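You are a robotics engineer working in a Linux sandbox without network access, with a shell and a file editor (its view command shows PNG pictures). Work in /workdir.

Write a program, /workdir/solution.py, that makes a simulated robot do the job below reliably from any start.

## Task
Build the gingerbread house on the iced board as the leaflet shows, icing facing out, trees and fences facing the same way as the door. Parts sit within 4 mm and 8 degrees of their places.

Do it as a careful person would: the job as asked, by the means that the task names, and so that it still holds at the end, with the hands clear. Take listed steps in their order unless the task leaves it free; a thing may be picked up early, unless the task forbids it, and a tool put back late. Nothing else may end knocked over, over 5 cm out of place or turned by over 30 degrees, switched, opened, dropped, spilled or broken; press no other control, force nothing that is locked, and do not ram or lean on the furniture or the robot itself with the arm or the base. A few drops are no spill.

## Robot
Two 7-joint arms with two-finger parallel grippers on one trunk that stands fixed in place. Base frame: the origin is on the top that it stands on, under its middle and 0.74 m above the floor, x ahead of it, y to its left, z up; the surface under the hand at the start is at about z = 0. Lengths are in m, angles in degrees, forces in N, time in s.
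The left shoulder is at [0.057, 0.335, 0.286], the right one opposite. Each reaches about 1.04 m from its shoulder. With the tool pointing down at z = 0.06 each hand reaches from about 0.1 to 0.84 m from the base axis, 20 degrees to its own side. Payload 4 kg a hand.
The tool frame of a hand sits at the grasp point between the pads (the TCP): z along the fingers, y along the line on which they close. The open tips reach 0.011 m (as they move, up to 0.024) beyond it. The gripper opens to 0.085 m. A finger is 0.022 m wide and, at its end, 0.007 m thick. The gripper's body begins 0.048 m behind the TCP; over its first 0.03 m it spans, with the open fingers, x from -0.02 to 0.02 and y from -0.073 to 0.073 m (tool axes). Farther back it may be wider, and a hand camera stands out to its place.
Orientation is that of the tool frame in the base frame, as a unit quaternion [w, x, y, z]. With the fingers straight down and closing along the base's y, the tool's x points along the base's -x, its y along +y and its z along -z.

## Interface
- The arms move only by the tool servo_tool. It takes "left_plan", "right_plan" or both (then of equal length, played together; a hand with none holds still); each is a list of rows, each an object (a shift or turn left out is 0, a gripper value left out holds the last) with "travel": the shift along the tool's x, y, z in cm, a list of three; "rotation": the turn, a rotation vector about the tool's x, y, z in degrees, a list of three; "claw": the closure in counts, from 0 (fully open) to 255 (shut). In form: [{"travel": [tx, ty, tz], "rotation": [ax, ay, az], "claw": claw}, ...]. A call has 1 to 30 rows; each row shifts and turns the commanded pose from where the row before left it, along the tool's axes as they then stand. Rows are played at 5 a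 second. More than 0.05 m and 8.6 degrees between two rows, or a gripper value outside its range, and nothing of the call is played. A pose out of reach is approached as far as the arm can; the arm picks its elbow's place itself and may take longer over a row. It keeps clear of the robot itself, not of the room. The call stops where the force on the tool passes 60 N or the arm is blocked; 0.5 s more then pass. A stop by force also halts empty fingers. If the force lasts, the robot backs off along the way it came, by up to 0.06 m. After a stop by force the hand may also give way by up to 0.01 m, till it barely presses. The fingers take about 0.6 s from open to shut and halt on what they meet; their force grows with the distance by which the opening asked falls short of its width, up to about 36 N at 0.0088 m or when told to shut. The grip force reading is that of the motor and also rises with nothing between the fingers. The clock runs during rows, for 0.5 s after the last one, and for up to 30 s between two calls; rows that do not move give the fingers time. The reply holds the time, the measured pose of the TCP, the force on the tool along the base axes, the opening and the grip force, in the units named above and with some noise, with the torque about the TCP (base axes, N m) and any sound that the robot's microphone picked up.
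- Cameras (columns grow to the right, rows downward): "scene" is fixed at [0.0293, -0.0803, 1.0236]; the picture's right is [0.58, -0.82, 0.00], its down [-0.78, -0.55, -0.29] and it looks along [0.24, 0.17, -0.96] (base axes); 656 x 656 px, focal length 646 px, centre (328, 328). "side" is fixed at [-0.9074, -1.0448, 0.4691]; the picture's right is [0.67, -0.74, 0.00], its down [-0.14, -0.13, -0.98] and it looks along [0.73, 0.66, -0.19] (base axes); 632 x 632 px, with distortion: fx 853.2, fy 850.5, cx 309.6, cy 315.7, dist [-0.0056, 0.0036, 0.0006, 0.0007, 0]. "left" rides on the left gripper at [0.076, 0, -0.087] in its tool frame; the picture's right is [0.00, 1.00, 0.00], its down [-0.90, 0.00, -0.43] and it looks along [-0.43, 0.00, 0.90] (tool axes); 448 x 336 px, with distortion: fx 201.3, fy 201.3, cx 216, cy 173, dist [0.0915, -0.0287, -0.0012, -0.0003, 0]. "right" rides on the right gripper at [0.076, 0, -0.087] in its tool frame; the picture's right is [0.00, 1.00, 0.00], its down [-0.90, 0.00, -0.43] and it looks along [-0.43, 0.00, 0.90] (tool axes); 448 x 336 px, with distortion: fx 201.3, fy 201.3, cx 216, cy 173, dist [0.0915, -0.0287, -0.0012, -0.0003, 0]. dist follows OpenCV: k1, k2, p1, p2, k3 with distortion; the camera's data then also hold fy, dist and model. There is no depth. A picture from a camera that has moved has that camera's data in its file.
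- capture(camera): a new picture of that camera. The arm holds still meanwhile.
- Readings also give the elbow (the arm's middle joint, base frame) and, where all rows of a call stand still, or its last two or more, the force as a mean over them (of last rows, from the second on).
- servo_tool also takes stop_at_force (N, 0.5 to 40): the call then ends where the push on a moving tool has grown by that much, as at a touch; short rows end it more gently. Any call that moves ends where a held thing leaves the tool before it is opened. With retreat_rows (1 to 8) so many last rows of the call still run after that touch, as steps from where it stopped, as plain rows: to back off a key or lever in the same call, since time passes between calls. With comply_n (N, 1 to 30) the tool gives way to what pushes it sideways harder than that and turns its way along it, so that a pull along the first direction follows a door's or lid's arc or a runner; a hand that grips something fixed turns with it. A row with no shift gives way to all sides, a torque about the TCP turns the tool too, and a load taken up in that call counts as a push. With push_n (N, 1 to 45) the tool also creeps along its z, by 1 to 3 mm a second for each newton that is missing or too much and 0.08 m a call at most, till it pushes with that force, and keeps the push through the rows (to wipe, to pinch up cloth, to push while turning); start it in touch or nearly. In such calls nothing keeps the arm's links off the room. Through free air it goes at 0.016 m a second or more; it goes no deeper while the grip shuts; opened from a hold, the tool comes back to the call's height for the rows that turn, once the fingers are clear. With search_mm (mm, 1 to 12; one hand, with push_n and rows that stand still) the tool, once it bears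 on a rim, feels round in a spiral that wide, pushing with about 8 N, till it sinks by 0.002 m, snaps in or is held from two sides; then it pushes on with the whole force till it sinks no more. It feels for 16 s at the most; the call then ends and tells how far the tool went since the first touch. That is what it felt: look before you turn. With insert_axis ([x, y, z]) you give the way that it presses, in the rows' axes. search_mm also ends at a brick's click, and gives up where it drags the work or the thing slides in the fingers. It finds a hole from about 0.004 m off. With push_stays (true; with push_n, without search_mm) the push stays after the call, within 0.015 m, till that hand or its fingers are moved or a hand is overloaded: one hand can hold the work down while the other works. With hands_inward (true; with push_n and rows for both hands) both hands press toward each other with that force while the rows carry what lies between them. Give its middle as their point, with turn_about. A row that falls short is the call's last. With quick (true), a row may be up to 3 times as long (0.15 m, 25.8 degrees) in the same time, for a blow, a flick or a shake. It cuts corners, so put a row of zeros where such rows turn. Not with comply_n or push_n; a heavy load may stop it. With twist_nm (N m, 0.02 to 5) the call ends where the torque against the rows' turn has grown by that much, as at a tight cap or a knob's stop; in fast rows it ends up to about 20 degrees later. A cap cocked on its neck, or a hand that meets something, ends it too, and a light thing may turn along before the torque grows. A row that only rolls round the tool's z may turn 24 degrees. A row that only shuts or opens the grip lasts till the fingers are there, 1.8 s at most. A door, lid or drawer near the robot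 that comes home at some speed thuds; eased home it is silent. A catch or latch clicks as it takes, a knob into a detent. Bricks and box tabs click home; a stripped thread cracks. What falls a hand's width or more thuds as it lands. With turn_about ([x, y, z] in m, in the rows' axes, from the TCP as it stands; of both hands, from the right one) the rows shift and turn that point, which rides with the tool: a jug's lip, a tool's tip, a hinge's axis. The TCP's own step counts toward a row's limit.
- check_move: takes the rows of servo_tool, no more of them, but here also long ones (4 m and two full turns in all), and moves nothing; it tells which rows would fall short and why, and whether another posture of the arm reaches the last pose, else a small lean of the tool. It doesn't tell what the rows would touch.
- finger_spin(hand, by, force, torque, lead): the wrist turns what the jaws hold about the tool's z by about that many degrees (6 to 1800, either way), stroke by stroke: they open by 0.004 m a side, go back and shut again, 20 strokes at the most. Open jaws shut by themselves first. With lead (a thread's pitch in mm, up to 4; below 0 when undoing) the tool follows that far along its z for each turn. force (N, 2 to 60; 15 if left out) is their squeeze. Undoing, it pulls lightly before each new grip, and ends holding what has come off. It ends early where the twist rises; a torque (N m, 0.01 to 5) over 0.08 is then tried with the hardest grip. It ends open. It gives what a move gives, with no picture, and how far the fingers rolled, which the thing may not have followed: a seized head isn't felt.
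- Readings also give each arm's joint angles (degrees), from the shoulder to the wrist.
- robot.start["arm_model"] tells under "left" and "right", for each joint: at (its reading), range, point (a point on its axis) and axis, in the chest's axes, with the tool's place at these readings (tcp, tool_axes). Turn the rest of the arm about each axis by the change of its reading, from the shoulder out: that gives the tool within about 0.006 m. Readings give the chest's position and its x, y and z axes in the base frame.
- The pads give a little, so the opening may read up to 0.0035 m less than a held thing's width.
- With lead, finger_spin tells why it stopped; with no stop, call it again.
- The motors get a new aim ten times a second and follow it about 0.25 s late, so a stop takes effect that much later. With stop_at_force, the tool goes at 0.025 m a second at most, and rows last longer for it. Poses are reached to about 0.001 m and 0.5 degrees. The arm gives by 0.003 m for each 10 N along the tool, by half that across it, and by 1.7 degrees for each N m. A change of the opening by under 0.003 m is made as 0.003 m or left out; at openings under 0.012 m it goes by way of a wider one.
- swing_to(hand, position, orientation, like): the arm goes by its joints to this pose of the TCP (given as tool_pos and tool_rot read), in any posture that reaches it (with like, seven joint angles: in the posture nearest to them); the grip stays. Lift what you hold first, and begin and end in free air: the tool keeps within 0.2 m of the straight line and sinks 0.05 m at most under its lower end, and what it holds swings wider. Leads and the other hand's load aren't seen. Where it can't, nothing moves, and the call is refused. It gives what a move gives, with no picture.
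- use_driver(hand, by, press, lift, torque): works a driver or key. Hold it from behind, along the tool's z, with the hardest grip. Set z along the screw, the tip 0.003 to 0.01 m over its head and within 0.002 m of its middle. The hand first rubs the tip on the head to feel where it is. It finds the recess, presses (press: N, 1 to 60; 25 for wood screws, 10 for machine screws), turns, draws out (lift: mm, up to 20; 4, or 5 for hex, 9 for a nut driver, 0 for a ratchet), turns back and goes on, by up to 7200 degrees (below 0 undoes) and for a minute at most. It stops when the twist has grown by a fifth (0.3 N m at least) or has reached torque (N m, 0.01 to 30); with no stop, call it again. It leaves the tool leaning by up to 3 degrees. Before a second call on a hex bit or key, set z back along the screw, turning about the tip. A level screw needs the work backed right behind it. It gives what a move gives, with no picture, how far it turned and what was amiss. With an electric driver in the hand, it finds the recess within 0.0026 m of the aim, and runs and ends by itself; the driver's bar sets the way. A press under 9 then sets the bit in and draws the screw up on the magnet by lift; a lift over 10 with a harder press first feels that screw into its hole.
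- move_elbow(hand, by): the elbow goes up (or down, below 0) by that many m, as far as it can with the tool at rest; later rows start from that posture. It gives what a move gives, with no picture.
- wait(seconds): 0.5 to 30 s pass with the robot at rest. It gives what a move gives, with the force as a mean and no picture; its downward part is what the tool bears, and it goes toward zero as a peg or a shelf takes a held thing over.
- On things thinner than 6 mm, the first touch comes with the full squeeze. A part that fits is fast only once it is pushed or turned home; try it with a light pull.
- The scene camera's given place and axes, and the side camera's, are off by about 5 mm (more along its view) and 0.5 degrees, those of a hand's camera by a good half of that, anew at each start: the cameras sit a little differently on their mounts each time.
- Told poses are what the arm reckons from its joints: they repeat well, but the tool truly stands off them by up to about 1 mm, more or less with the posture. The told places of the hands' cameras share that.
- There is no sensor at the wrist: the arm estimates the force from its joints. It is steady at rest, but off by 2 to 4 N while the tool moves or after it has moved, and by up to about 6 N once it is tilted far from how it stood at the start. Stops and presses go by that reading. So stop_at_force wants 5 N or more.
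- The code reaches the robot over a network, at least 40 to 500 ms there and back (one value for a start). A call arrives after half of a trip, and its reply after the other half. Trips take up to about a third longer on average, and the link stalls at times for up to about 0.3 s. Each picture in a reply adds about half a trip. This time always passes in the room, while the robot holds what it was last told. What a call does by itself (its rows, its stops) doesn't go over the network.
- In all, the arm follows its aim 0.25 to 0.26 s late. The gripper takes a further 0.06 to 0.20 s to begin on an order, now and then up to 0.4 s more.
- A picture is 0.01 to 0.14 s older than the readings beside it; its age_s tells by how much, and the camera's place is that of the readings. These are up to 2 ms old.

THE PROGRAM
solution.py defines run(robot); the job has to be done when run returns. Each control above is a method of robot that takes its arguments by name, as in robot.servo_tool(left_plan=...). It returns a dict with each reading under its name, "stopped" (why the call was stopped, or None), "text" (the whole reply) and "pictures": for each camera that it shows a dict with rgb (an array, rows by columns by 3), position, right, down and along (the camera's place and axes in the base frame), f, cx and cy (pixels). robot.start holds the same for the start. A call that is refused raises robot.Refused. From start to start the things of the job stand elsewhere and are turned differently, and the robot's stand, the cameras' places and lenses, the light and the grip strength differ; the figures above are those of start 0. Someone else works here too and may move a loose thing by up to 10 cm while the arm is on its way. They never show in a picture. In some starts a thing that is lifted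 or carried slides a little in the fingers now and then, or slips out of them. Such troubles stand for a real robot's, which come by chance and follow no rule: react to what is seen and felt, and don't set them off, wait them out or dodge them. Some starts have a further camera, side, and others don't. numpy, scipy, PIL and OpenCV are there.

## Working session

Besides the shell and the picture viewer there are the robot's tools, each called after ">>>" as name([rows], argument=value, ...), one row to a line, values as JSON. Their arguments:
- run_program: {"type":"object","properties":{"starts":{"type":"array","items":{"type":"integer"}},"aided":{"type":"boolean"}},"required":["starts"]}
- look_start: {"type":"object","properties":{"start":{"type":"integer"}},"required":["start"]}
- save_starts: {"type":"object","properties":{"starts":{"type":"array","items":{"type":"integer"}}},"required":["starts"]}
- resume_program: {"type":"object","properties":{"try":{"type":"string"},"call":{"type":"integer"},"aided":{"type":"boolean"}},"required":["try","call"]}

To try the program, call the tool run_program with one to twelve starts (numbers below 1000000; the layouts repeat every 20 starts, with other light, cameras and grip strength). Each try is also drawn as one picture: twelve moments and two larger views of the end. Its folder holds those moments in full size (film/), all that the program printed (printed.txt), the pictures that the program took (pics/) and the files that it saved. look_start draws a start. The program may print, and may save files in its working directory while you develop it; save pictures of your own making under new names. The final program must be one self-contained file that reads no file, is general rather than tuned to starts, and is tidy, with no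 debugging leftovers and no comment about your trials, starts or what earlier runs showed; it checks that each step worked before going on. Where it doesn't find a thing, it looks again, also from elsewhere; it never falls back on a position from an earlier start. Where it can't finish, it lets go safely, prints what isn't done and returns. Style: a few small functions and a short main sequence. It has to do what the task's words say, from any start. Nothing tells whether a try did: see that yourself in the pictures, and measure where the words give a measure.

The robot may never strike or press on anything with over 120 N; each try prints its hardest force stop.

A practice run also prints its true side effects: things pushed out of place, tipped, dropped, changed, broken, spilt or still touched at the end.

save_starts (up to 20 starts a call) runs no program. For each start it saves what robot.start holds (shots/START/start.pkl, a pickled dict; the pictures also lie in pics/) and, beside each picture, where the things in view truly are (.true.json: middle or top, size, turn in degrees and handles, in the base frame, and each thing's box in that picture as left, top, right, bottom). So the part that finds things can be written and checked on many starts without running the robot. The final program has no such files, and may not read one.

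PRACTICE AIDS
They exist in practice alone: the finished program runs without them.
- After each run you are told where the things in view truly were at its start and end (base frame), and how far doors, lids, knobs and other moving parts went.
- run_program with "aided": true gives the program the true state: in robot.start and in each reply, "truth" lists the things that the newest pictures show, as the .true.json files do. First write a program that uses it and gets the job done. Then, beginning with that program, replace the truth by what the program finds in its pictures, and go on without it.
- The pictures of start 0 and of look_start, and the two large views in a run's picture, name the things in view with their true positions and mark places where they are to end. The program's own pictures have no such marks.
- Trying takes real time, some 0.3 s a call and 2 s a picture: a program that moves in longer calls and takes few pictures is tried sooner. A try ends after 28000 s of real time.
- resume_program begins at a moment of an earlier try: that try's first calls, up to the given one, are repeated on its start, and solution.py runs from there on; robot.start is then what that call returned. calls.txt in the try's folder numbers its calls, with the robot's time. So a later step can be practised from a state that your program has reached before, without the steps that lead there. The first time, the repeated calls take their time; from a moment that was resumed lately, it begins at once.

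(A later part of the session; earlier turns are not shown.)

```bash
cd /workdir/dev; cat p6_work.py
```

```text
# ---------------------------------------------------------------- the work

SEARCH = [(0, 0), (0, 0), (0, 1.1), (0, -1.1), (1, 0), (-1, 0), (1, 1.5), (-1, -1.5), (-1, 1.5), (1, -1.5)]
STICK_SEARCH = [(0.75 * k ** 0.5 * np.cos(2.4 * k), 0.4 * k ** 0.5 * np.sin(2.4 * k)) for k in range(32)]


def choose(site, step):
    """The loose piece that suits a step, after a close look at it."""
    seat = (site.room.board.pose @ step.seat)[:3, 3]
    for piece in sorted((p for p in site.room.loose if p.shape is step.part), key=lambda p: norm(p.middle - seat)):
        if not piece.shape.flat:
            site.refit(piece, site.close_view(piece.middle, 0.24, 0, 12), 0.5)
            return piece
        if site.shows_door(piece) == step.door:
            return piece
    raise Trouble(f"no {step.name} is to be found")


def reach_for(site, step, piece):
    """Bring a hand over a piece in a way that suits the step, and tell that way."""
    for plan in islice(plans(site.arms, step, piece), 20):
        say("  plan", plan.arm.side, "cost %.1f" % plan.cost, "tilt %.0f" % tilt_of(piece.pose @ inv(plan.held)), show(plan.held), plan.q_pick.round(), plan.q_entry.round())  # DEV
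        plan.arm.clear_the_way()
        plan.arm.fingers(plan.gap)
        if plan.arm.travel(plan.above @ piece.pose @ inv(plan.held), plan.q_pick):
            return plan
    raise Trouble(f"no hand can take the {piece.shape.name}")


def take(site, step, piece):
    """Pick a piece up in a way that suits the step, and tell that way."""
    plan = reach_for(site, step, piece)
    arm, above = plan.arm, plan.above
    site.refit(piece, arm.look(), [0, 1, 0, 0, 0, 1] if piece.shape.flat else 0.8)
    grasp = piece.pose @ inv(plan.held)
    if arm.glide(above @ grasp, grasp, stop_at_force=9):
        site.room.bumps.append(grasp)
        raise Trouble(f"the fingers met something beside the {piece.shape.name}")
    state(arm, "around")  # DEV
    if piece.shape is LOLLIPOP:
        arm.fingers(plan.width - (9 if plan.width < 0.03 else 3) * MM)
    else:
        arm.pinch(plan.width)
    state(arm, "shut")  # DEV
    if not arm.holding() or abs(arm.gap - plan.width) > 2 * MM:
        raise Trouble(f"the fingers missed the {piece.shape.name}")
    arm.load, arm.source = Body(piece.shape, plan.held), (piece.pose, plan.q_pick)
    site.room.loose.remove(piece)
    arm.move(above @ grasp, step=0.008)
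    state(arm, "lifted")  # DEV
    return plan


def let_go(arm):
    """Open the fingers a little, and for the lollipop as much more as there is room for; then draw them back."""
    piece, arm.load = Body(arm.load.shape, arm.tool @ arm.load.pose), None
    wider = [arm.gap + mm * MM for mm in (12, 10, 8) if piece.shape is LOLLIPOP]
    wider = [gap for gap in wider if distance_from(arm.room.bodies(), arm.outline([arm.tool], arm.q[None], gap)) > 0.4 * MM]
    arm.room.loose.append(piece)
    arm.fingers(max([opening(arm.gap), *wider]))
    state(arm, "open")  # DEV
    depth = reach_of_tips(arm.gap) - carry(inv(arm.tool) @ piece.pose, piece.shape.skin)[:, 2].min()
    arm.move(arm.aim @ shift(z=-min(depth + 0.012, 0.06)), step=0.002 if piece.shape is LOLLIPOP else 0.012)
    return piece


def lay_down(arm, pose, q):
    """Set the load down at a pose away from the board; q: about the joint angles over it."""
    goal = pose @ inv(arm.load.pose)
    above = shift(z=0.04) @ goal
    if not arm.travel(above, arm.kin.solve(above[None], [q])[0][0]):
        raise Trouble(f"there is no way to lay the {arm.load.shape.name} down")
    arm.glide(shift(z=0.5 * MM) @ goal, stop_at_force=6)
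    let_go(arm)


def tool_for(plan, offset):
    """The tool pose that has the load at this offset from its seat."""
    return plan.arm.room.board.pose @ plan.seat @ offset @ inv(plan.arm.load.pose)


def watch(plan):
    """Bring the other hand to where it best sees the load go in."""
    watcher = plan.arm.other
    watcher.fingers(OPEN)
    for tool, q in lookouts(plan, plan.arm.load):
        if watcher.travel(tool, q):
            say("  watch", (tool @ LENS)[:3, 3] - plan.arm.tool[:3, 3], q.round())  # DEV
            return
    say("  watch doubt 9.99")  # DEV


def check_load(site, plan):
    """Measure how the load sits in the hand; tells how high its foot's higher end is over the seat."""
    arm, load = plan.arm, plan.arm.load
    if not arm.holding():
        raise Trouble(f"the {load.shape.name} has slipped out")
    if load.shape.flat:
        load.pose = plan.held @ motion(twist_of(inv(plan.held) @ load.pose) * [1, 0, 1, 0, 1, 0])
    pose = site.regard(arm, Body(load.shape, arm.tool @ load.pose), play_in_hand(load))
    load.pose, offset = inv(arm.tool) @ pose, inv(site.room.board.pose @ plan.seat) @ pose
    say("    at", show(offset), "F", arm.reply[arm.side + "_wrist_force"], "grip", arm.grip)  # DEV
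    return carry(offset, load.shape.skin[load.shape.skin[:, 2] < MM])[:, 2].max()


def seat_load(site, plan, aside):
    """One go at bringing the load from just over its seat right down into it; tells whether it got there."""
    arm, sunk = plan.arm, plan.arm.load.shape.sunk
    poised, *dip = [tool_for(plan, aside @ T) for T in plan.way.dip]
    arm.settle(poised)
    state(arm, "poised")  # DEV
    ahead = shift(*(arm.aim - poised)[:3, 3])
    arm.glide(*[ahead @ T for T in dip], step=0.002, stop_at_force=7)
    state(arm, "in")  # DEV
    if sunk and check_load(site, plan) > sunk - 1.8 * MM:
        return False
    for _ in range(2):
        offset = inv(site.room.board.pose @ plan.seat) @ arm.tool @ arm.load.pose
        level = motion(twist_of(offset) * [0, 0, 0, 0, -arm.load.shape.flat, 0])
        goal = tool_for(plan, shift(z=0.2 * MM - offset[2, 3]) @ offset @ level)
        arm.glide(goal @ inv(arm.tool) @ arm.aim, step=0.003, stop_at_force=7)
        state(arm, "seated")  # DEV
        if check_load(site, plan) < (2.2 if sunk else 3.2) * MM:
            return True
    return False


def put(site, plan):
    """Carry the load to its seat, watched by the other hand, and leave it there; tells how it then stands."""
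    arm, part = plan.arm, plan.arm.load.shape
    if not arm.travel(tool_for(plan, plan.way.approach[0]), plan.q_entry):
        raise Trouble(f"there is no way for the {part.name}")
    state(arm, "entry")  # DEV
    watch(plan)
    check_load(site, plan)
    arm.move(*[tool_for(plan, T) for T in plan.way.approach], stop_at_force=9)
    for x, y in STICK_SEARCH if part is LOLLIPOP else SEARCH:
        check_load(site, plan)
        if seat_load(site, plan, shift(x * MM, y * MM)):
            piece = let_go(arm)
            piece.pose = site.regard(arm, piece, spread(2, 3))
            return piece
        say("  MISSED")  # DEV
        height = (inv(site.room.board.pose @ plan.seat) @ arm.tool @ arm.load.pose)[2, 3]
        arm.move(shift(z=part.sunk + 0.009 - height) @ arm.aim, tool_for(plan, plan.way.approach[-1]), step=0.006)
    raise Trouble(f"the {part.name} does not go into its place")


def sits(site, step, piece, strictly=True):
    """Whether a piece stands in the seat of a step: strictly, with a margin for errors of measurement."""
    seats = [site.room.board.pose @ step.seat @ turn("z", a) for a in step.turns]
    offset = min((inv(seat) @ piece.pose for seat in seats), key=lambda T: apart(np.eye(4), T)[1])
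    distance = norm(carry(offset, step.part.middle) - step.part.middle)
    angle = apart(np.eye(4), offset)[1]
    if step.part is LOLLIPOP:
        angle = np.degrees(norm(carry(offset, LOLLIPOP.ball)[:2]) / LOLLIPOP.ball[2])
    say("  PLACED", step.name, "%.1f mm %.1f deg" % (distance / MM, angle), show(offset))  # DEV
    if strictly:
        return distance < 3.2 * MM and angle < (2.5 if step.part is LOLLIPOP else 6)
    return distance < 4 * MM and angle < 8


def can_take(site, step, piece):
    return next(plans(site.arms, step, piece), None) is not None


def lay_aside(site, step, piece):
    """Lay a piece down where a hand can take it as the step needs it."""
    _, aside = min(islice(detours(site.arms, step, piece), 5), key=lambda found: found[0], default=(0, None))
    if not aside:
        raise Trouble(f"no hand can take the {step.part.name}")
    plan = take(site, aside, piece)
    lay_down(plan.arm, site.room.board.pose @ aside.seat, plan.q_entry)


def set_in_place(site, step, piece):
    """Bring a piece to its seat, and set it anew while it does not sit well and can be taken again."""
    for _ in range(3):
        piece = put(site, take(site, step, piece))
        if sits(site, step, piece) or not can_take(site, step, piece):
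            break
    return piece


def carry_out(site, step, piece=None):
    """Do a step with this piece, or with one that suits it unless that is in its seat already."""
    if piece is None:
        piece = choose(site, step)
        if sits(site, step, piece, strictly=False):
            return site.room.build_in(piece, step)
        if not can_take(site, step, piece):
            lay_aside(site, step, piece)
            piece = choose(site, step)
    piece = set_in_place(site, step, piece)
    if not sits(site, step, piece, strictly=False):
        raise Trouble(f"the {step.name} does not stay in its place")
    site.room.build_in(piece, step)


def clear_hands(site):
    """Put back what a hand still holds, and take both hands out of the way."""
    for arm in sorted(site.arms, key=lambda arm: arm.load is not None):
        if arm.load and arm.holding():
            arm.glide(shift(z=0.03) @ arm.aim, step=0.01)
            lay_down(arm, *arm.source)
        elif arm.load or arm.gap < 0.07:
            arm.load = None
            arm.fingers(opening(arm.gap))
            arm.glide(shift(z=0.05) @ arm.aim, step=0.012)
        arm.park()


def straighten(site, piece):
    """Set a leaning piece upright by closing the fingers loosely round it."""
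    piece.pose = site.room.board.pose @ piece.step.seat
    plan = reach_for(site, piece.step, piece)
    arm, above = plan.arm, plan.arm.aim
    arm.fingers(0.04)
    site.true_up([arm.look()], site.room.pieces())
    arm.move(piece.pose @ inv(plan.held), stop_at_force=6)
    for gap in (0.02, 0.013, plan.width + 1.3 * MM, 0.03):
        arm.fingers(gap)
        state(arm, "straighten")  # DEV
    arm.move(above)


def leans(piece):
    return piece.shape.flat and piece.shape is not WALL and np.radians(tilt_of(piece.pose)) * piece.shape.middle[2] > 2 * MM


def put_right(site, steps):
    """Look over what these steps have built: straighten what leans, and set anew what has left its place."""
    room = site.room
    for _ in range(3):
        for step in steps:
            if not any(piece.step is step for piece in room.built):
                carry_out(site, step)
        unseen = site.look_over()
        amiss = [p for p in room.built if leans(p) or not (p.shape.flat or sits(site, p.step, p))]
        amiss = [p for p in amiss if p not in unseen and can_take(site, p.step, p)]
        if not unseen + amiss:
            return
        say("  AMISS", [p.step.name for p in unseen], [p.step.name for p in amiss])  # DEV
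        for piece in amiss:
            if piece.shape.flat:
                straighten(site, piece)
            else:
                room.built.remove(piece)
                room.loose.append(piece)
                carry_out(site, piece.step, piece)
        for piece in unseen:
            find_again(site, piece)


def find_again(site, piece):
    """If a piece that is not seen in its place turns up elsewhere, bring it back."""
    room = site.room
    others = sum(other.shape is piece.shape for other in room.loose)
    room.built.remove(piece)
    site.survey(0.0)
    strays = [other for other in room.loose if other.shape is piece.shape and not overlap(other, piece)]
    if len(strays) > others:
        carry_out(site, piece.step)
    else:
        room.loose = [other for other in room.loose if not overlap(other, piece)]
        room.built.append(piece)


def attempt(site, name, action, *arguments):
    """Do something, looking round anew after each trouble; tells whether it is done."""
    for offset in (0.0, 0.03, -0.03, 0.015, -0.015, 0.045):
        try:
            if not site.surveyed:
                site.first_survey(offset)
            elif not site.up_to_date:
                clear_hands(site)
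                site.survey(offset)
            site.up_to_date = True
            action(site, *arguments)
            return True
        except (Trouble, site.robot.Refused) as trouble:
            print(f"{name}: {trouble}")
            say("TROUBLE", trouble)  # DEV
            site.up_to_date = False
    return False


def build(site, steps):
    for done, step in enumerate(steps):
        say("STEP", step.name)  # DEV
        save_state(site)  # DEV
        if step.name == "left roof slab":
            attempt(site, "gables", put_right, steps[:done])
        if not attempt(site, step.name, carry_out, step):
            return
        say("  TRUE", audit(site))  # DEV
    attempt(site, "house", put_right, steps)


def run(robot):
    robot = wrap(robot)  # DEV
    site, steps = Site(robot), leaflet_steps()
    begin(site, steps)  # DEV
    try:
        build(site, steps)
        clear_hands(site)
    except (Trouble, robot.Refused) as trouble:
        print(trouble)
    finally:  # DEV
        dump(site)  # DEV
    done = [piece.step for piece in site.room.built if sits(site, piece.step, piece, strictly=False)]
    undone = [step.name for step in steps if step not in done]
    print("Not done: " + ", ".join(undone) if undone else "The house is built.")
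```

```bash
kill -- -$(cat /tmp/bash_jobs.1000/9f22fc5f7cea/pid); cd /workdir/dev; cat p4_site.py
```

```text
# ---------------------------------------------------------------- finding things

KIT = {GABLE: 2, SLAB: 2, WALL: 2, FENCE: 2, TREE: 2, CHIMNEY: 1, LOLLIPOP: 1}


def play_in_hand(load):
    """How far a load may be from where it is thought to be: it slides and pivots between the pads, but hardly else."""
    across = abs(load.pose[1, :3]) > 0.9
    if load.shape is LOLLIPOP:
        return spread(np.where(across, 0.6, 1.5), 2)
    return spread(np.where(across, 0.6, 3), np.where(across, 6, 0.1 if load.shape.flat else 0.5))


def fit_resting(shots, part, guess, bodies):
    """Fit a piece that keeps its height and its tilt."""
    axes = abs(guess[:3, :3].T)
    sigma = spread(axes @ [4, 4, 0.4], axes @ [0.2, 0.2, 5])
    return fit(shots, part, guess, sigma, bodies, floor=part.flat * 0.021)


def find_stick(overlay, ball, bodies):
    """The lollipop whose ball is at this point. Its stick is faint on the board, but white, which a slot is not.

    From a ball on the table the stick may also lean up on something.
    """
    stick, found = np.outer(np.linspace(6, 40, 9) * MM, UP), []
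    leans = [(82, 1.0)] + [(100, 0.8), (115, 0.8)] * bool(ball[2] < 0.02)
    for heading, (lean, trust) in product(range(0, 360, 10), leans):
        guess = shift(*ball) @ turn("z", heading) @ turn("y", lean) @ shift(*-LOLLIPOP.ball)
        match = fit_resting(overlay.shots, LOLLIPOP, guess, bodies)
        found.append(Body(LOLLIPOP, match.pose, trust * match.share * overlay.whiteness(carry(match.pose, stick))))
    return max(found, key=lambda piece: piece.share)


def overlap(first, second):
    points = carry(inv(first.pose) @ second.pose, second.shape.filling(3 * MM))
    return first.shape.distance(points).min() < MM


class Site:
    """The robot's arms and cameras, and the room as far as they have seen it."""

    def __init__(self, robot):
        self.robot, self.room, self.camera = robot, Room(), Camera(spread(8, 0.6))
        self.arms = [Arm(robot, side, self.room) for side in ("left", "right")]
        self.arms[0].other, self.arms[1].other = self.arms[::-1]
        self.surveyed = self.up_to_date = False

    def overview(self):
        data = self.robot.capture(camera="scene")["pictures"]["scene"]
        shot = Shot(data, self.camera, [], np.concatenate([arm.bulk() for arm in self.arms]) * [1, 1, 1, 1.15])
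        keep(shot, "scene")  # DEV
        return shot

    def find_board(self, shots, sigma):
        """The board's pose. Each picture judges the guesses by itself, as the cameras may not yet agree."""
        guesses = Overlay(shots).search(BOARD, shift(z=0.018), 4) + [body.pose for body in [self.room.board] if body]
        found, built = Match(), self.room.built
        for guess in guesses:
            views = [fit([shot], BOARD, guess, sigma, built) for shot in shots]
            found = max(found, Match(guess, sum(v.met for v in views), sum(v.due for v in views)), key=lambda m: m.evidence)
        if found.met:
            found.pose = fit(shots, BOARD, found.pose, sigma, built, reaches=(9, 6, 4, 3, 2, 2)).pose
        return found

    def get_bearings(self, offset):
        """Draw the hands back, and find the board and the leaflet behind it well enough to move about."""
        scene = [self.overview()]
        for arm in self.arms:
            if offset:
                arm.go_to_any([shift(0.3 + offset, 0.55 * arm.stand[0, 1] + offset, 0.29) @ DOWN])
            else:
                arm.move(frame(arm.tool[:3, :3], (min(arm.tool[0, 3], 0.36), arm.tool[1, 3], 0.29)))
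        hands = [arm.look() for arm in self.arms]
        for arm in self.arms:
            arm.park()
        scene.append(self.overview())
        for shots in (scene, hands):
            found = self.find_board(shots, spread(9, [0.5, 0.5, 5]))
            say("board", found)  # DEV
            if found.share > 0.7:
                break
        else:
            raise Trouble("the board is not to be seen")
        board = self.room.board = Body(BOARD, found.pose)
        far_edge = carry(board.pose, BOARD.skin)[:, 0].max()
        behind = (TABLE[..., 0] > far_edge + 0.04) & (abs(TABLE[..., 1] - board.middle[1]) < 0.35)
        guesses = Overlay(shots, [board]).search(LEAFLET, np.eye(4), 5, 0, np.arange(-16, 17, 2), behind)
        found = best_fit(shots, LEAFLET, guesses, spread([9, 9, 2], [0.5, 0.5, 5]), [board])
        say("leaflet", found)  # DEV
        if found.share < 0.3:
            raise Trouble("the leaflet is not to be seen")
        self.room.fixed[1:] = Body(LEAFLET, found.pose), Body(WINDOW_WALL, found.pose)
        self.room.unseen = Body(UNSEEN, found.pose)
        return shots

    def tour(self, offset):
        """Pictures of the board from close by, and of the table on both sides of it."""
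        near, wide = [], []
        for arm, side in zip(self.arms, (1, -1)):
            arm.clear_the_way()
            near += [arm.view(self.room.board.pose[:3, 3], 0.24, -side * heading, tilt)
                     for heading, tilt in ((90, 32), (45, 10), (-15, 32))]
            wide += [arm.view((x + offset, side * (y + offset), 0), 0.33, 0, 12)
                     for x, y in ((0.17, 0.12), (0.38, 0.22), (0.38, 0.45), (0.17, 0.45))]
        self.arms[1].park()
        return [shot for shot in near if shot], [shot for shot in wide if shot]

    def first_survey(self, offset):
        """Find the board, true the cameras up against it, and find the pieces."""
        first, room = self.get_bearings(offset), self.room
        near, wide = self.tour(offset)
        found = self.find_board(near, spread([9, 9, 1], [0.1, 0.1, 5]))
        say("board", found, len(near), len(wide))  # DEV
        if found.share < 0.7:
            raise Trouble("the board is not to be seen")
        if first[0].camera is self.camera:
            correction = found.pose @ inv(room.board.pose)
            self.camera.mount = inv(first[0].told) @ correction @ first[0].told
            for body in room.fixed[1:] + [room.unseen]:
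                body.pose = correction @ body.pose
        shots = first + near + wide
        room.board.pose = calibrate(shots, found.pose)
        balance_white(shots, room.board.pose)
        say("board", show(room.board.pose), [show(c.mount) for c in (self.camera, self.arms[0].camera, self.arms[1].camera)])  # DEV
        self.take_stock(shots[1:])
        self.surveyed = True

    def survey(self, offset):
        """Look everywhere again, as things are not where they were."""
        room = self.room
        room.clutter = None
        near, wide = self.tour(offset)
        shots = [self.overview()] + near + wide
        found = self.find_board(shots, spread([9, 9, 0.3], [0.05, 0.05, 5]))
        say("board", found)  # DEV
        if found.share < 0.5:
            raise Trouble("the board is not to be seen")
        room.move_board(found.pose)
        self.take_stock(shots)

    def candidates(self, overlay, part, count, former):
        """Bodies that may be the loose pieces of a kind, the likeliest first.

        Once work has begun, one may have fallen on the board or a rack.
        """
        shots, pieces = overlay.shots, self.room.pieces()
        guesses = overlay.search(part, part.rest, count + 5, part.flat * 0.02) + [p.pose for p in former if p.shape is part]
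        fits = [(fit_resting(shots, part, T, pieces), 1.0) for T in guesses]
        if self.surveyed and not part.flat:
            guesses = [T for z in (0.018, 0.009) for T in overlay.search(part, shift(z=z) @ part.rest, count + 5)]
            fits += [(fit(shots, part, T, spread(4, 6), pieces), 0.8) for T in guesses]
        found = sorted((Body(part, match.pose, trust * match.share) for match, trust in fits), key=lambda piece: -piece.share)
        if self.surveyed and part is LOLLIPOP:
            return [find_stick(overlay, carry(best.pose, LOLLIPOP.ball), pieces) for best in found[:1]]
        return found

    def take_stock(self, shots):
        """Find the pieces that are still loose, and whatever else stands on the table."""
        room = self.room
        overlay, former, room.loose = Overlay(shots, room.fixed[:2] + room.built), room.loose, []
        for part, count in KIT.items():
            count -= sum(piece.shape is part for piece in room.built)
            if part is LOLLIPOP:
                overlay = Overlay(shots, room.fixed[:2] + room.pieces())
            for piece in self.candidates(overlay, part, count, former) if count else []:
                if count and piece.share > 0.45 and not any(overlap(piece, other) for other in room.pieces()):
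                    room.loose.append(piece)
                    count -= 1
                    say("  found", part.name, show(piece.pose), "%.2f" % piece.share, error(self, piece))  # DEV
            if count: say("  MISSING", part.name)  # DEV
        room.clutter = cKDTree(Overlay(shots, room.fixed[:2] + [room.board] + room.pieces()).clutter())

    def refit(self, piece, shot, trust):
        """Make sure that a loose piece is still in its place, and correct its pose by this picture as far as trusted."""
        found = fit_resting([shot], piece.shape, piece.pose, self.room.pieces(piece))
        distance, angle = apart(piece.pose @ shift(*piece.shape.middle), found.pose @ shift(*piece.shape.middle))
        say("  refit", piece.shape.name, show(inv(piece.pose) @ found.pose), "%d/%d" % (found.met, found.due), error(self, Body(piece.shape, found.pose)))  # DEV
        if found.share < 0.52 * piece.share or distance > 9 * MM or angle > 12:
            raise Trouble(f"the {piece.shape.name} is not where it was")
        piece.pose = piece.pose @ motion(twist_of(inv(piece.pose) @ found.pose) * trust)

    def close_view(self, target, *direction):
        for arm in sorted(self.arms, key=lambda arm: norm(arm.stand[0, :2] - target[:2])):
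            shot = arm.clear_the_way() and arm.view(target, *direction)
            if shot:
                return shot
        raise Trouble("no hand can get a close look")

    def shows_door(self, piece):
        """Look at the faces of a flat piece, and turn its pose so that the icing is toward -y; tells whether it has a door."""
        for way in np.sign(piece.pose[0, 1]) * np.array([1, -1]):
            heading = np.degrees(np.arctan2(way * piece.pose[1, 1], way * piece.pose[0, 1]))
            shot = self.close_view(piece.middle, 0.24, heading, 42, (15, -15, 40, -40), (1, 0.7))
            self.refit(piece, shot, [0.5, 0, 0, 0, 0, 0])
            front, icing, red = face_colours(shot, piece, self.room.pieces(piece))
            say("  face", front, "icing %.2f red %.2f" % (icing, red))  # DEV
            if icing > 0.1:
                piece.pose = piece.pose @ turn("z", 0 if front else 180)
                return red > 0.5
        raise Trouble(f"the icing of the {piece.shape.name} is not to be seen")

    def true_up(self, shots, bodies):
        """True pictures up against the board, whose place is taken as the first of them has it."""
        room = self.room
        level, free = spread([4, 4, 0.2], [0.03, 0.03, 2]), spread(2, 0.25)
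        board = fit(shots, BOARD, room.board.pose, level, bodies, slack=spread(1, 0.2)).pose
        board = fit(shots[:1], BOARD, board, level / 2, bodies, (4, 2, 1.5)).pose
        views = [fit([shot], BOARD, board, free, bodies, slack=np.zeros(6)) for shot in shots]
        say("  board", show(inv(room.board.pose) @ board), [("%d/%d" % (v.met, v.due), show(inv(board) @ v.pose)) for v in views])  # DEV
        if sum(view.met - 0.4 * view.due for view in views) < 0:
            raise Trouble("the board is not where it was")
        room.move_board(board)
        for shot, view in zip(shots, views):
            shot.nudge = inv(shot.pose) @ board @ inv(view.pose) @ shot.pose
        return shots

    def regard(self, worker, piece, sigma):
        """The pose of a piece on or over the board, measured against the board."""
        room, part, guess = self.room, piece.shape, piece.pose
        shots = self.true_up([worker.look(), worker.other.look()], room.pieces(piece) + [piece])
        found = fit(shots, part, guess, sigma, room.pieces(piece), floor=room.icing)
        if found.met < 0.7 * found.due - 3:
            slid = [guess @ shift(*part.middle) @ shift(x, 0, z) @ turn("y", a) @ shift(*-part.middle)
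                    for x in (0, -0.007, 0.007) for z in (0, -0.007, 0.006, 0.012) for a in (0, -14, 14)]
            other = best_fit(shots, part, slid, sigma, room.pieces(piece), floor=room.icing)
            say("  slid?", "%d/%d" % (found.met, found.due), "%d/%d" % (other.met, other.due), show(inv(guess) @ other.pose))  # DEV
            if other.share > 0.65 and other.evidence > found.evidence + 12:
                found = other
        note_fit(shots, part, guess, found.pose, room)  # DEV
        say("  regard", part.name, show(inv(guess) @ found.pose), "%d/%d" % (found.met, found.due), error(self, Body(part, found.pose)))  # DEV
        if found.met < 0.4 * found.due - 6:
            raise Trouble(f"the {part.name} is not to be seen where it should be")
        return found.pose

    def look_over(self):
        """Measure the built pieces anew from three sides; tells which of them are not to be seen."""
        room, unseen = self.room, []
        house, heading = carry(room.board.pose, (0, 0, 0.03)), np.degrees(np.arctan2(*room.board.pose[1::-1, 0]))
        shots = [self.close_view(house + 0.03 * np.cos(np.radians(a)) * -room.board.pose[:3, 0], 0.25, heading + a, 35)
                 for a in (0, 90, 180)]
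        self.true_up(shots, room.pieces())
        for piece in room.built:
            leans = [piece.pose @ turn("x", a) for a in ((0, -4, 4) if piece.shape.flat else (0,))]
            found = best_fit(shots, piece.shape, leans, spread(1.5, [3, 1, 1]), room.pieces(piece), floor=room.icing)
            note_fit(shots, piece.shape, piece.pose, found.pose, room)  # DEV
            say("  over", piece.shape.name, show(inv(piece.pose) @ found.pose), "%d/%d" % (found.met, found.due), error(self, Body(piece.shape, found.pose)))  # DEV
            if found.evidence > 10 and piece.shape is not WALL:
                piece.pose = found.pose
            elif found.met < 0.35 * found.due - 6:
                unseen.append(piece)
        return unseen
```

```bash
cd /workdir/dev; cat p3_arm.py
```

```text
# ---------------------------------------------------------------- arms

class Trouble(Exception):
    """A step did not go as it should."""


LENS = frame(np.column_stack([[0, 1, 0], unit([-0.902, 0, -0.431]), unit([-0.431, 0, 0.902])]), (0.076, 0, -0.087))
HAND_BALLS = np.array([(0.084, 0, -0.103, 0.03), (0.06, 0, -0.12, 0.025), (-0.04, 0, -0.11, 0.028), (0, 0, -0.12, 0.046),
                       (0.055, 0.025, -0.165, 0.032), (0.055, -0.025, -0.165, 0.032)])
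OPEN = 0.085


def between(A, B, count):
    """Poses along the straight line from A to B."""
    spin = twist_of(inv(A) @ B)[3:]
    return np.array([frame(A[:3, :3] @ Rotation.from_rotvec(spin * t).as_matrix(), A[:3, 3] + t * (B - A)[:3, 3])
                     for t in np.arange(1, count + 1) / count])


def viewpoint(target, distance, heading, tilt, roll):
    """The tool pose whose camera looks at a point toward a heading, tilted from straight down."""
    sight = turn("z", heading) @ turn("y", -tilt) @ DOWN @ turn("z", 90 + roll) @ shift(z=-distance)
    return shift(*target) @ sight @ turn("x", -13) @ inv(LENS)


class Kinematics:
    def __init__(self, model, chest):
        self.at, self.limits = np.array(model["at"]), np.array(model["range"])
        self.points, self.axes = np.array(model["point"]) + chest, unit(model["axis"])
        self.tool = frame(np.array(model["tool_axes"]).T, model["tcp"] + chest)
        self.repertoire = self.low_postures(300000)

    def low_postures(self, count):
        """Of so many postures drawn at random, the easy ones that have the camera low over the table, with its poses."""
        draw = np.random.default_rng(0)
        q = draw.uniform([-70, -20, 0, 15, 0, 0, -165], [105, 85, 0, 142, 0, 0, 165], (count, 7))
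        q[:, [2, 4, 5]] = draw.normal(0, [25, 45, 40], (count, 3))
        q[:, 5] += 180 - q[:, 1] - q[:, 3]
        lenses = np.concatenate([self.chain(some)[2] for some in np.array_split(q, 30)]) @ LENS
        keep = (abs(lenses[:, 2, 3] - 0.2) < 0.12) & (self.slack(q).min(1) > 10)
        return q[keep], lenses[keep]

    def chain(self, q):
        """The joints' places and axes and the tool's pose, for rows of joint angles."""
        R, t, points, axes = np.tile(np.eye(3), (len(q), 1, 1)), np.zeros((len(q), 3)), [], []
        for point, axis, angle in zip(self.points, self.axes, np.radians(q - self.at).T[..., None, None]):
            points.append(R @ point + t)
            axes.append(R @ axis)
            K = np.cross(axis, np.eye(3)).T
            R = R @ (np.eye(3) + np.sin(angle) * K + (1 - np.cos(angle)) * (K @ K))
            t = points[-1] - R @ point
        tool = np.tile(np.eye(4), (len(q), 1, 1))
        tool[:, :3, :3], tool[:, :3, 3] = R, t
        return np.stack(points, 1), np.stack(axes, 1), tool @ self.tool

    def solve(self, goals, q, rounds=25):
        """Joint angles near q that reach the goals, and which of them do."""
        q = np.array(q, float)
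        for _ in range(rounds):
            points, axes, tool = self.chain(q)
            error = np.c_[(goals - tool)[:, :3, 3], 0.15 * np.cross(tool[:, :3, :3], goals[:, :3, :3], axis=1).sum(2)]
            J = np.concatenate([np.cross(axes, tool[:, None, :3, 3] - points), 0.3 * axes], 2)
            step = np.degrees(J @ np.linalg.solve(J.transpose(0, 2, 1) @ J + 1e-4 * np.eye(6), error[..., None]))[..., 0]
            q += step / (abs(step).max(1, keepdims=True) / 20).clip(1)
            q[:, 1::2] = q[:, 1::2].clip(*self.limits[1::2].T)
        return q, (norm(error, axis=1) < 0.5 * MM) & ((tool * goals)[:, :3, :3].sum((1, 2)) > 2)

    def slack(self, q):
        return np.minimum(q - self.limits[:, 0], self.limits[:, 1] - q)

    def strain(self, q):
        """How awkward postures are: near the joints' ends, twisted, or with a low elbow."""
        slack = self.slack(q)
        cost = (((35 - slack).clip(0) / 25) ** 2).sum(1) + 0.3 * ((q[:, [2, 4]] / 90) ** 2).sum(1)
        cost += ((0.55 - self.chain(q)[0][:, 3, 2]).clip(0) / 0.1) ** 2 + ((15 - q[:, 5]).clip(0) / 20) ** 2
        return np.where((slack > [8, 8, 8, 3, 8, 4, 10]).all(1), cost, np.inf)

    def postures(self, goals):
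        """For each goal the least awkward joint angles and their strain (infinite if out of reach)."""
        swivels = np.array([0, 25, -25, 55, -55, 90, -90])
        goals = np.repeat(goals, len(swivels), 0)
        swivel = np.resize(swivels, len(goals))
        wrist = goals[:, :3, 3] - 0.31 * goals[:, :3, 2] - self.points[1]
        q = np.tile([0.0, 25, 0, 100, 0, 60, 0], (len(goals), 1))
        q[:, 0] = np.degrees(np.arctan2(wrist[:, 1], wrist[:, 0])) * self.axes[0, 2] + 0.75 * swivel
        q[:, 2] = swivel
        _, axes, tool = self.chain(q)
        q[:, 6] = np.degrees(np.arctan2((np.cross(tool[:, :3, 0], goals[:, :3, 0]) * axes[:, 6]).sum(1),
                                        (tool[:, :3, 0] * goals[:, :3, 0]).sum(1)))
        q, reached = self.solve(goals, q)
        q = (q + 180) % 360 - 180
        strain = np.where(reached, self.strain(q), np.inf).reshape(-1, len(swivels))
        best = strain.argmin(1)
        return q[best + len(swivels) * np.arange(len(best))], strain.min(1)

    def balls(self, q):
        """Balls (x, y, z, radius) that enclose the upper arm, forearm and wrist."""
        points = self.chain(q)[0]
        parts = [np.insert(points[:, a] + t * (points[:, b] - points[:, a]), 3, radius, 1)
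                 for a, b, radius, n in ((1, 3, 0.06, 9), (3, 5, 0.052, 8), (5, 6, 0.048, 6))
                 for t in np.linspace(0, 1, n)]
        return np.stack(parts, 1)


def hand_balls(tools, gap):
    """Balls that enclose the whole hand, for each tool pose."""
    fingers = [(0, s * (gap / 2 + y), z, r) for s in (-1, 1) for y, z, r in ((0.004, 0.005, 0.02), (0.015, -0.045, 0.035))]
    balls = np.r_[HAND_BALLS, fingers]
    return np.array([np.c_[carry(T, balls[:, :3]), balls[:, 3]] for T in tools])


def load_balls(tools, load):
    """Small balls on a load (a body in the tool frame, or None), for each tool pose."""
    points = [carry(T @ load.pose, load.shape.skin[::5]) for T in tools] if load else [np.zeros((0, 3))]
    return np.insert(np.concatenate(points), 3, 0.002, 1)


def ball_gap(first, second):
    first, second = first.reshape(-1, 1, 4), second.reshape(1, -1, 4)
    return (norm(first[..., :3] - second[..., :3], axis=2) - first[..., 3] - second[..., 3]).min()


class Room:
    """Where everything is known to stand, and the grasps at which a hand met something (bumps).

    Travelling hands keep out of unseen, as loose things may be anywhere in it.
    """

    def __init__(self):
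        self.post, self.loose, self.built, self.bumps = Body(POST, np.eye(4)), [], [], []
        self.fixed, self.board, self.unseen, self.clutter = [self.post], None, None, None

    @property
    def icing(self):
        """The height under which a piece on the board can't be told from its slot."""
        return self.board.pose[2, 3] + 2 * MM

    def pieces(self, but=None):
        return [piece for piece in self.loose + self.built if piece is not but]

    def bodies(self, but=None):
        return [body for body in self.fixed + [self.board] if body] + self.pieces(but)

    @contextmanager
    def without(self, piece):
        lists = self.loose, self.built
        self.loose, self.built = [[p for p in pieces if p is not piece] for pieces in lists]
        yield
        self.loose, self.built = lists

    def build_in(self, piece, step):
        piece.step = step
        self.loose.remove(piece)
        self.built.append(piece)

    def move_board(self, pose):
        for piece in self.built:
            piece.pose = pose @ inv(self.board.pose) @ piece.pose
        self.board.pose = pose

    def off_clutter(self, balls):
        """Each ball's distance from the things that are seen but not known."""
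        return self.clutter.query(balls[:, :3], distance_upper_bound=0.12)[0] - balls[:, 3] - 0.005

    def clearance(self, balls, travelling=False):
        """The least distance between these balls and anything in the room."""
        if travelling or self.clutter is None:
            return distance_from(self.bodies() + [self.unseen] * bool(self.unseen), balls)
        return min(distance_from(self.bodies(), balls), self.off_clutter(balls).min())


def distance_from(bodies, balls, table=True):
    """The least distance, up to 0.05 m, between balls and these bodies or the table."""
    least = min(0.05, (balls[:, 2] - balls[:, 3]).min() if table else 1)
    for body in bodies:
        local = carry(inv(body.pose), balls[:, :3])
        near = norm(np.maximum(body.shape.low - local, local - body.shape.high).clip(0), axis=1) - balls[:, 3] < least
        if near.any():
            least = min(least, (body.shape.distance(local[near]) - balls[near, 3]).min())
    return least


class Arm:
    def __init__(self, robot, side, room):
        self.robot, self.side, self.room = robot, side, room
        self.kin = Kinematics(robot.start["arm_model"][side], np.array(robot.start["chest position"]))
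        self.column = np.array([(*self.kin.points[0, :2], z, 0.055 + 0.015 * (z > 0.27)) for z in np.arange(0, 0.72, 0.05)])
        self.stand = self.column[:6]
        self.camera, self.other, self.load, self.source = Camera(spread(3, 0.4)), None, None, None
        self.note(robot.start)
        self.aim, self.claw = self.tool, 0

    def note(self, reply):
        w, x, y, z = reply[self.side + "_tool_rot"]
        self.tool = frame(Rotation.from_quat([x, y, z, w]).as_matrix(), reply[self.side + "_tool_pos"])
        self.q, self.gap = np.array(reply[self.side + "_joint angles"]), reply[self.side + "_finger_gap"]
        self.grip = reply[self.side + "_finger_force"]
        self.reply = reply  # DEV
        heard(self)  # DEV
        return reply["stopped"]

    @contextmanager
    def supposing(self, gap):
        actual, self.gap = self.gap, gap
        yield
        self.gap = actual

    def hand(self):
        return Body(gripper(round(self.gap / MM)), self.tool)

    def bulk(self):
        """Balls that enclose this arm, its stand and its hand as they are now."""
        return np.r_[self.stand, self.balls([self.tool], self.q[None], self.gap)[0]]

    def outline(self, tools, q, gap):
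        """Balls on the arm and the gripper at these poses, with a margin that grows away from the finger tips."""
        skin = gripper(round(gap / MM)).skin
        margins = 0.05 * (reach_of_tips(gap) - skin[:, 2])
        balls = self.balls(tools, q, gap)[:, :-4].reshape(-1, 4)
        return np.concatenate([balls + [0, 0, 0, 0.004]] + [np.c_[carry(T, skin), margins] for T in tools])

    def off_itself(self, tools, q):
        """The least distance of the hand from its own stand and upper arm at these poses."""
        pairs = zip(hand_balls(tools, self.gap), self.kin.balls(q))
        return min(ball_gap(hand, np.r_[self.stand, links[:7]]) for hand, links in pairs) - 0.005

    def balls(self, tools, q, gap):
        """Balls that enclose the arm and its hand at these poses."""
        return np.concatenate([self.kin.balls(q), hand_balls(tools, gap)], 1)

    def off_other(self, tools, q, parked=False):
        """The least distance at these poses from the other arm, as it is now or when it is parked."""
        return ball_gap(self.balls(tools, q, self.gap), self.other.column if parked else self.other.bulk())

    def clearance(self, tools, q, travelling=False, load=None):
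        """The least distance of the arm and its load from the room at these poses."""
        least = min(self.room.clearance(self.outline(tools, q, self.gap), travelling), self.off_itself(tools, q))
        return min(least, self.room.clearance(load_balls(tools, load))) if load else least

    def glide(self, *goals, step=0.04, **options):
        """Move straight through these poses; tells why the move was stopped, if it was."""
        rows, last = [], self.aim
        for goal in goals:
            distance, angle = apart(last, goal)
            for pose in between(last, goal, int(max(distance / step, angle / 8)) + 1):
                d, last = twist_of(inv(last) @ pose), pose
                rows.append({"travel": (d[:3] * 100).tolist(), "rotation": np.degrees(d[3:]).tolist()})
        for i in range(0, len(rows), 30):
            stopped = self.note(self.robot.servo_tool(**{self.side + "_plan": rows[i:i + 30]}, **options))
            if stopped:
                self.aim = self.tool
                return stopped
        self.aim = goals[-1]
        return None

    def move(self, *goals, **options):
        stopped = self.glide(*goals, **options)
        if stopped:
            raise Trouble(f"the {self.side} arm was stopped: {stopped}")

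    def settle(self, goal):
        """Bring the load's foot closely to where this tool pose has it, making up for what the arm falls short."""
        self.move(shift(*(self.aim - self.tool)[:3, 3] / 2) @ goal)
        for _ in range(3):
            short = ((goal - self.tool) @ self.load.pose)[:3, 3]
            if norm(short) > 0.3 * MM:
                self.move(shift(*0.8 * short) @ self.aim)

    def fingers(self, gap):
        claw = min(round(255 * (1 - gap / OPEN)), 255)
        if claw != self.claw:
            self.claw = claw
            self.note(self.robot.servo_tool(**{self.side + "_plan": [{"claw": claw}]}))

    def pinch(self, width):
        """Close lightly on a brittle thing.

        The fingers often stop short, so they close anew till the grip will do. About a millimetre under the width
        the grip leaps, so they go that far only as a last resort.
        """
        self.fingers(width)
        goes = [(2 / 3, enough) for enough in np.linspace(2.4, 1.2, 10)] + [(mm, 0.8) for mm in (1, 1, 1, 1, 4 / 3, 5 / 3, 2)]
        for k, (under, enough) in enumerate(goes):
            if self.grip > 1.5 and self.gap > width + 0.55 * MM:
                break
            self.fingers(width + (5 + k % 3) * MM)
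            self.fingers(width - under * MM)
            say("    pinch", under * MM, self.gap, self.grip)  # DEV
            if self.grip > enough:
                break

    def holding(self):
        """Whether the fingers press on something; a low reading is taken anew, as a light grip is near the noise."""
        for _ in range(4):
            if self.grip > 0.6:
                return True
            self.note(self.robot.wait(seconds=0.5))
        return False

    def swing(self, tools, way):
        """Go by the joints to the last of these poses, in shorter swings if the whole one is refused."""
        x, y, z, w = Rotation.from_matrix(tools[-1][:3, :3]).as_quat()
        try:
            stopped = self.note(self.robot.swing_to(hand=self.side, position=tools[-1][:3, 3].tolist(),
                                                    orientation=[w, x, y, z], like=way[-1].tolist()))
        except self.robot.Refused:
            say("REFUSED", len(way), self.q, way[-1].round())  # DEV
            if len(way) < 2:
                raise
            half = len(way) // 2
            self.swing(tools[:half], way[:half])
            return self.swing(tools[half:], way[half:])
        self.aim = self.tool if stopped else tools[-1]
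        if stopped:
            raise Trouble(f"the {self.side} arm was stopped: {stopped}")

    def look(self):
        data = self.robot.capture(camera=self.side)["pictures"][self.side]
        shot = Shot(data, self.camera, [self.hand(), self.other.hand()], np.r_[self.bulk()[:15], self.other.bulk()[:-4]])
        keep(shot, self.side)  # DEV
        return shot

    def imagine(self, tool, hands, balls=np.zeros((0, 4))):
        """What a picture from a tool pose would cover, with the grippers and these balls standing as given."""
        shot = Shot(self.robot.start["pictures"][self.side], self.camera, hands, balls)
        shot.told = tool @ LENS
        return shot

    def follow(self, q, poses):
        """The joint angles at these poses when they are reached one by one from q, or None.

        A joint that is near its end at the outset may go a little further, as the arm can spare it by moving its elbow.
        """
        way, least = [q], np.minimum(2, self.kin.slack(q) - 6)
        for pose in poses:
            q, reached = self.kin.solve(pose[None], way[-1][None], 10)
            if not reached[0] or (self.kin.slack(q) < least).any():
                return None
            way.append(q[0])
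        return np.array(way[1:])

    def lifted(self, pose, q, height, load):
        """A clear pose at this height over a pose, if need be drawn toward the middle, and its joint angles; or None."""
        inward = unit([0.3 - pose[0, 3], 0.4 * self.stand[0, 1] - pose[1, 3], 0])
        for aside in (0, 0.04, 0.08):
            line = between(pose, shift(*(max(0, height - pose[2, 3]) * UP + aside * inward)) @ pose, 4)
            way = self.follow(q, line)
            if way is not None and self.clearance(line[-1:], way[-1:], True, load) > 0.01:
                balls = np.r_[self.outline(line, way, self.gap), load_balls(line, load)]
                if distance_from(self.room.bodies(), balls) > (0.002 if aside else -0.004):
                    return line[-1], way[-1]
        return None

    def between_stops(self, first, last):
        """Tool poses and joint angles on the way by the joints from one stop to the next."""
        way = np.linspace(first[1], last[1], 3 + int(abs(last[1] - first[1]).max() / 7))
        tools = self.kin.chain(way)[2]
        tools[[0, -1]] = first[0], last[0]
        return tools, way

    def is_clear(self, stops, load, alone):
        """Whether the way by these stops has room enough, or about as much as its ends have."""
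        tools, way = map(np.concatenate, zip(*map(self.between_stops, stops, stops[1:])))
        ends = tools[[0, -1]], way[[0, -1]]
        least = min(0.002, self.off_other(tools[:1], way[:1], alone) - 0.001)
        if self.off_other(tools, way, alone) < np.clip(self.off_other(*ends, alone) - 0.004, least, 0.015):
            return False
        return self.clearance(tools, way, True, load) > np.clip(self.clearance(*ends, True, load) - 0.005, 0.008, 0.02)

    def route(self, start, q_start, goal, q_goal, load=None, alone=False):
        """The stops (pose, joint angles) of a clear way between two poses: as low as may be, or else with the arm drawn in."""
        ends = []
        for height in (0, 0.17, 0.2, 0.23, 0.27, 0.32):
            first = self.lifted(start, q_start, height, load)
            last = first and self.lifted(goal, q_goal, height, load)
            if last:
                ends.append((first, last))
                if self.is_clear(ends[-1], load, alone):
                    return ends[-1]
        for (first, last), share, fold in product(ends[::-2], (0.5, 0.75, 0.25, 1, 0), ((0, 104), (20, 85), (-14, 120))):
            q = first[1] + share * (last[1] - first[1])
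            q[1:6] = fold[0], 0, fold[1], 0, 180 - sum(fold)
            stops = first, (self.kin.chain(q[None])[2][0], q), last
            if self.is_clear(stops, load, alone):
                return stops
        return None

    def travel(self, goal, q):
        """Take the hand and its load to a pose; tells whether there was a way."""
        stops = self.route(self.tool, self.q, goal, q, self.load)
        if stops is None:
            return False
        if apart(self.aim, stops[0][0])[0] > 0.003:
            self.move(stops[0][0], step=0.025)
        try:
            for tools, way in map(self.between_stops, stops, stops[1:]):
                legs = 1 + int(norm(np.diff(tools[:, :3, 3], axis=0), axis=1).sum() / 0.45)
                for leg in np.array_split(np.arange(1, len(way)), min(legs, len(way) - 1)):
                    self.swing(tools[leg], way[leg])
        except self.robot.Refused:
            return False
        if apart(self.aim, goal)[0] > 0.001:
            self.move(goal, step=0.025)
        return apart(self.tool, goal)[0] < 0.005

    def go_to_any(self, goals, costs=0.0, margin=0.015):
        """Go to the handiest of these poses that is clear; tells whether there was one."""
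        goals = np.array(goals)
        postures, strain = self.kin.postures(goals)
        total = strain + costs + abs(postures - self.q).max(1) / 150
        least = min(0.02, self.other.off_other([self.other.tool], self.other.q[None], True) - 0.005)
        for i in np.argsort(total)[:np.isfinite(total).sum()][:150]:
            pose, q = goals[[i]], postures[[i]]
            if self.off_other(pose, q) > least and self.clearance(pose, q) > margin and self.travel(pose[0], q[0]):
                return True
        return False

    def view(self, target, distance, heading, tilt, asides=(0, 25, -25, 60, -60, 120, -120, 180), steep=(1, 0.4)):
        """A picture of a point, from as near to this direction as the room allows, or None."""
        options = np.array(list(product((0, 0.05), asides, steep, (0, 90, 180, 270))))
        goals = [viewpoint(target, distance + far, heading + aside, tilt * s, roll) for far, aside, s, roll in options]
        costs = 20 * options[:, 0] + (abs(options[:, 1]) / 60 + 1 - options[:, 2]) * tilt / 20
        sights = [np.linspace([*target, 0], [*(goal @ LENS)[:3, 3], 0], 16) for goal in goals]
        costs += [4 * ramp(distance_from([self.room.post], sight, False), 0.018, 0) for sight in sights]
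        return self.look() if self.go_to_any(goals, costs) else None

    def park(self):
        """Go out to the side, clear of the work and of the other arm."""
        side = np.sign(self.kin.points[0, 1])
        goals = [shift(0.2, 0.6 * side, 0.26) @ turn("z", a) @ DOWN for a in range(0, 360, 45)]
        return apart(self.tool, goals[0])[0] < 0.02 or self.go_to_any(goals)

    def clear_the_way(self):
        """Have the other arm park, if need be after this one; tells whether it has."""
        return self.other.park() or (self.park() and self.other.park())
```

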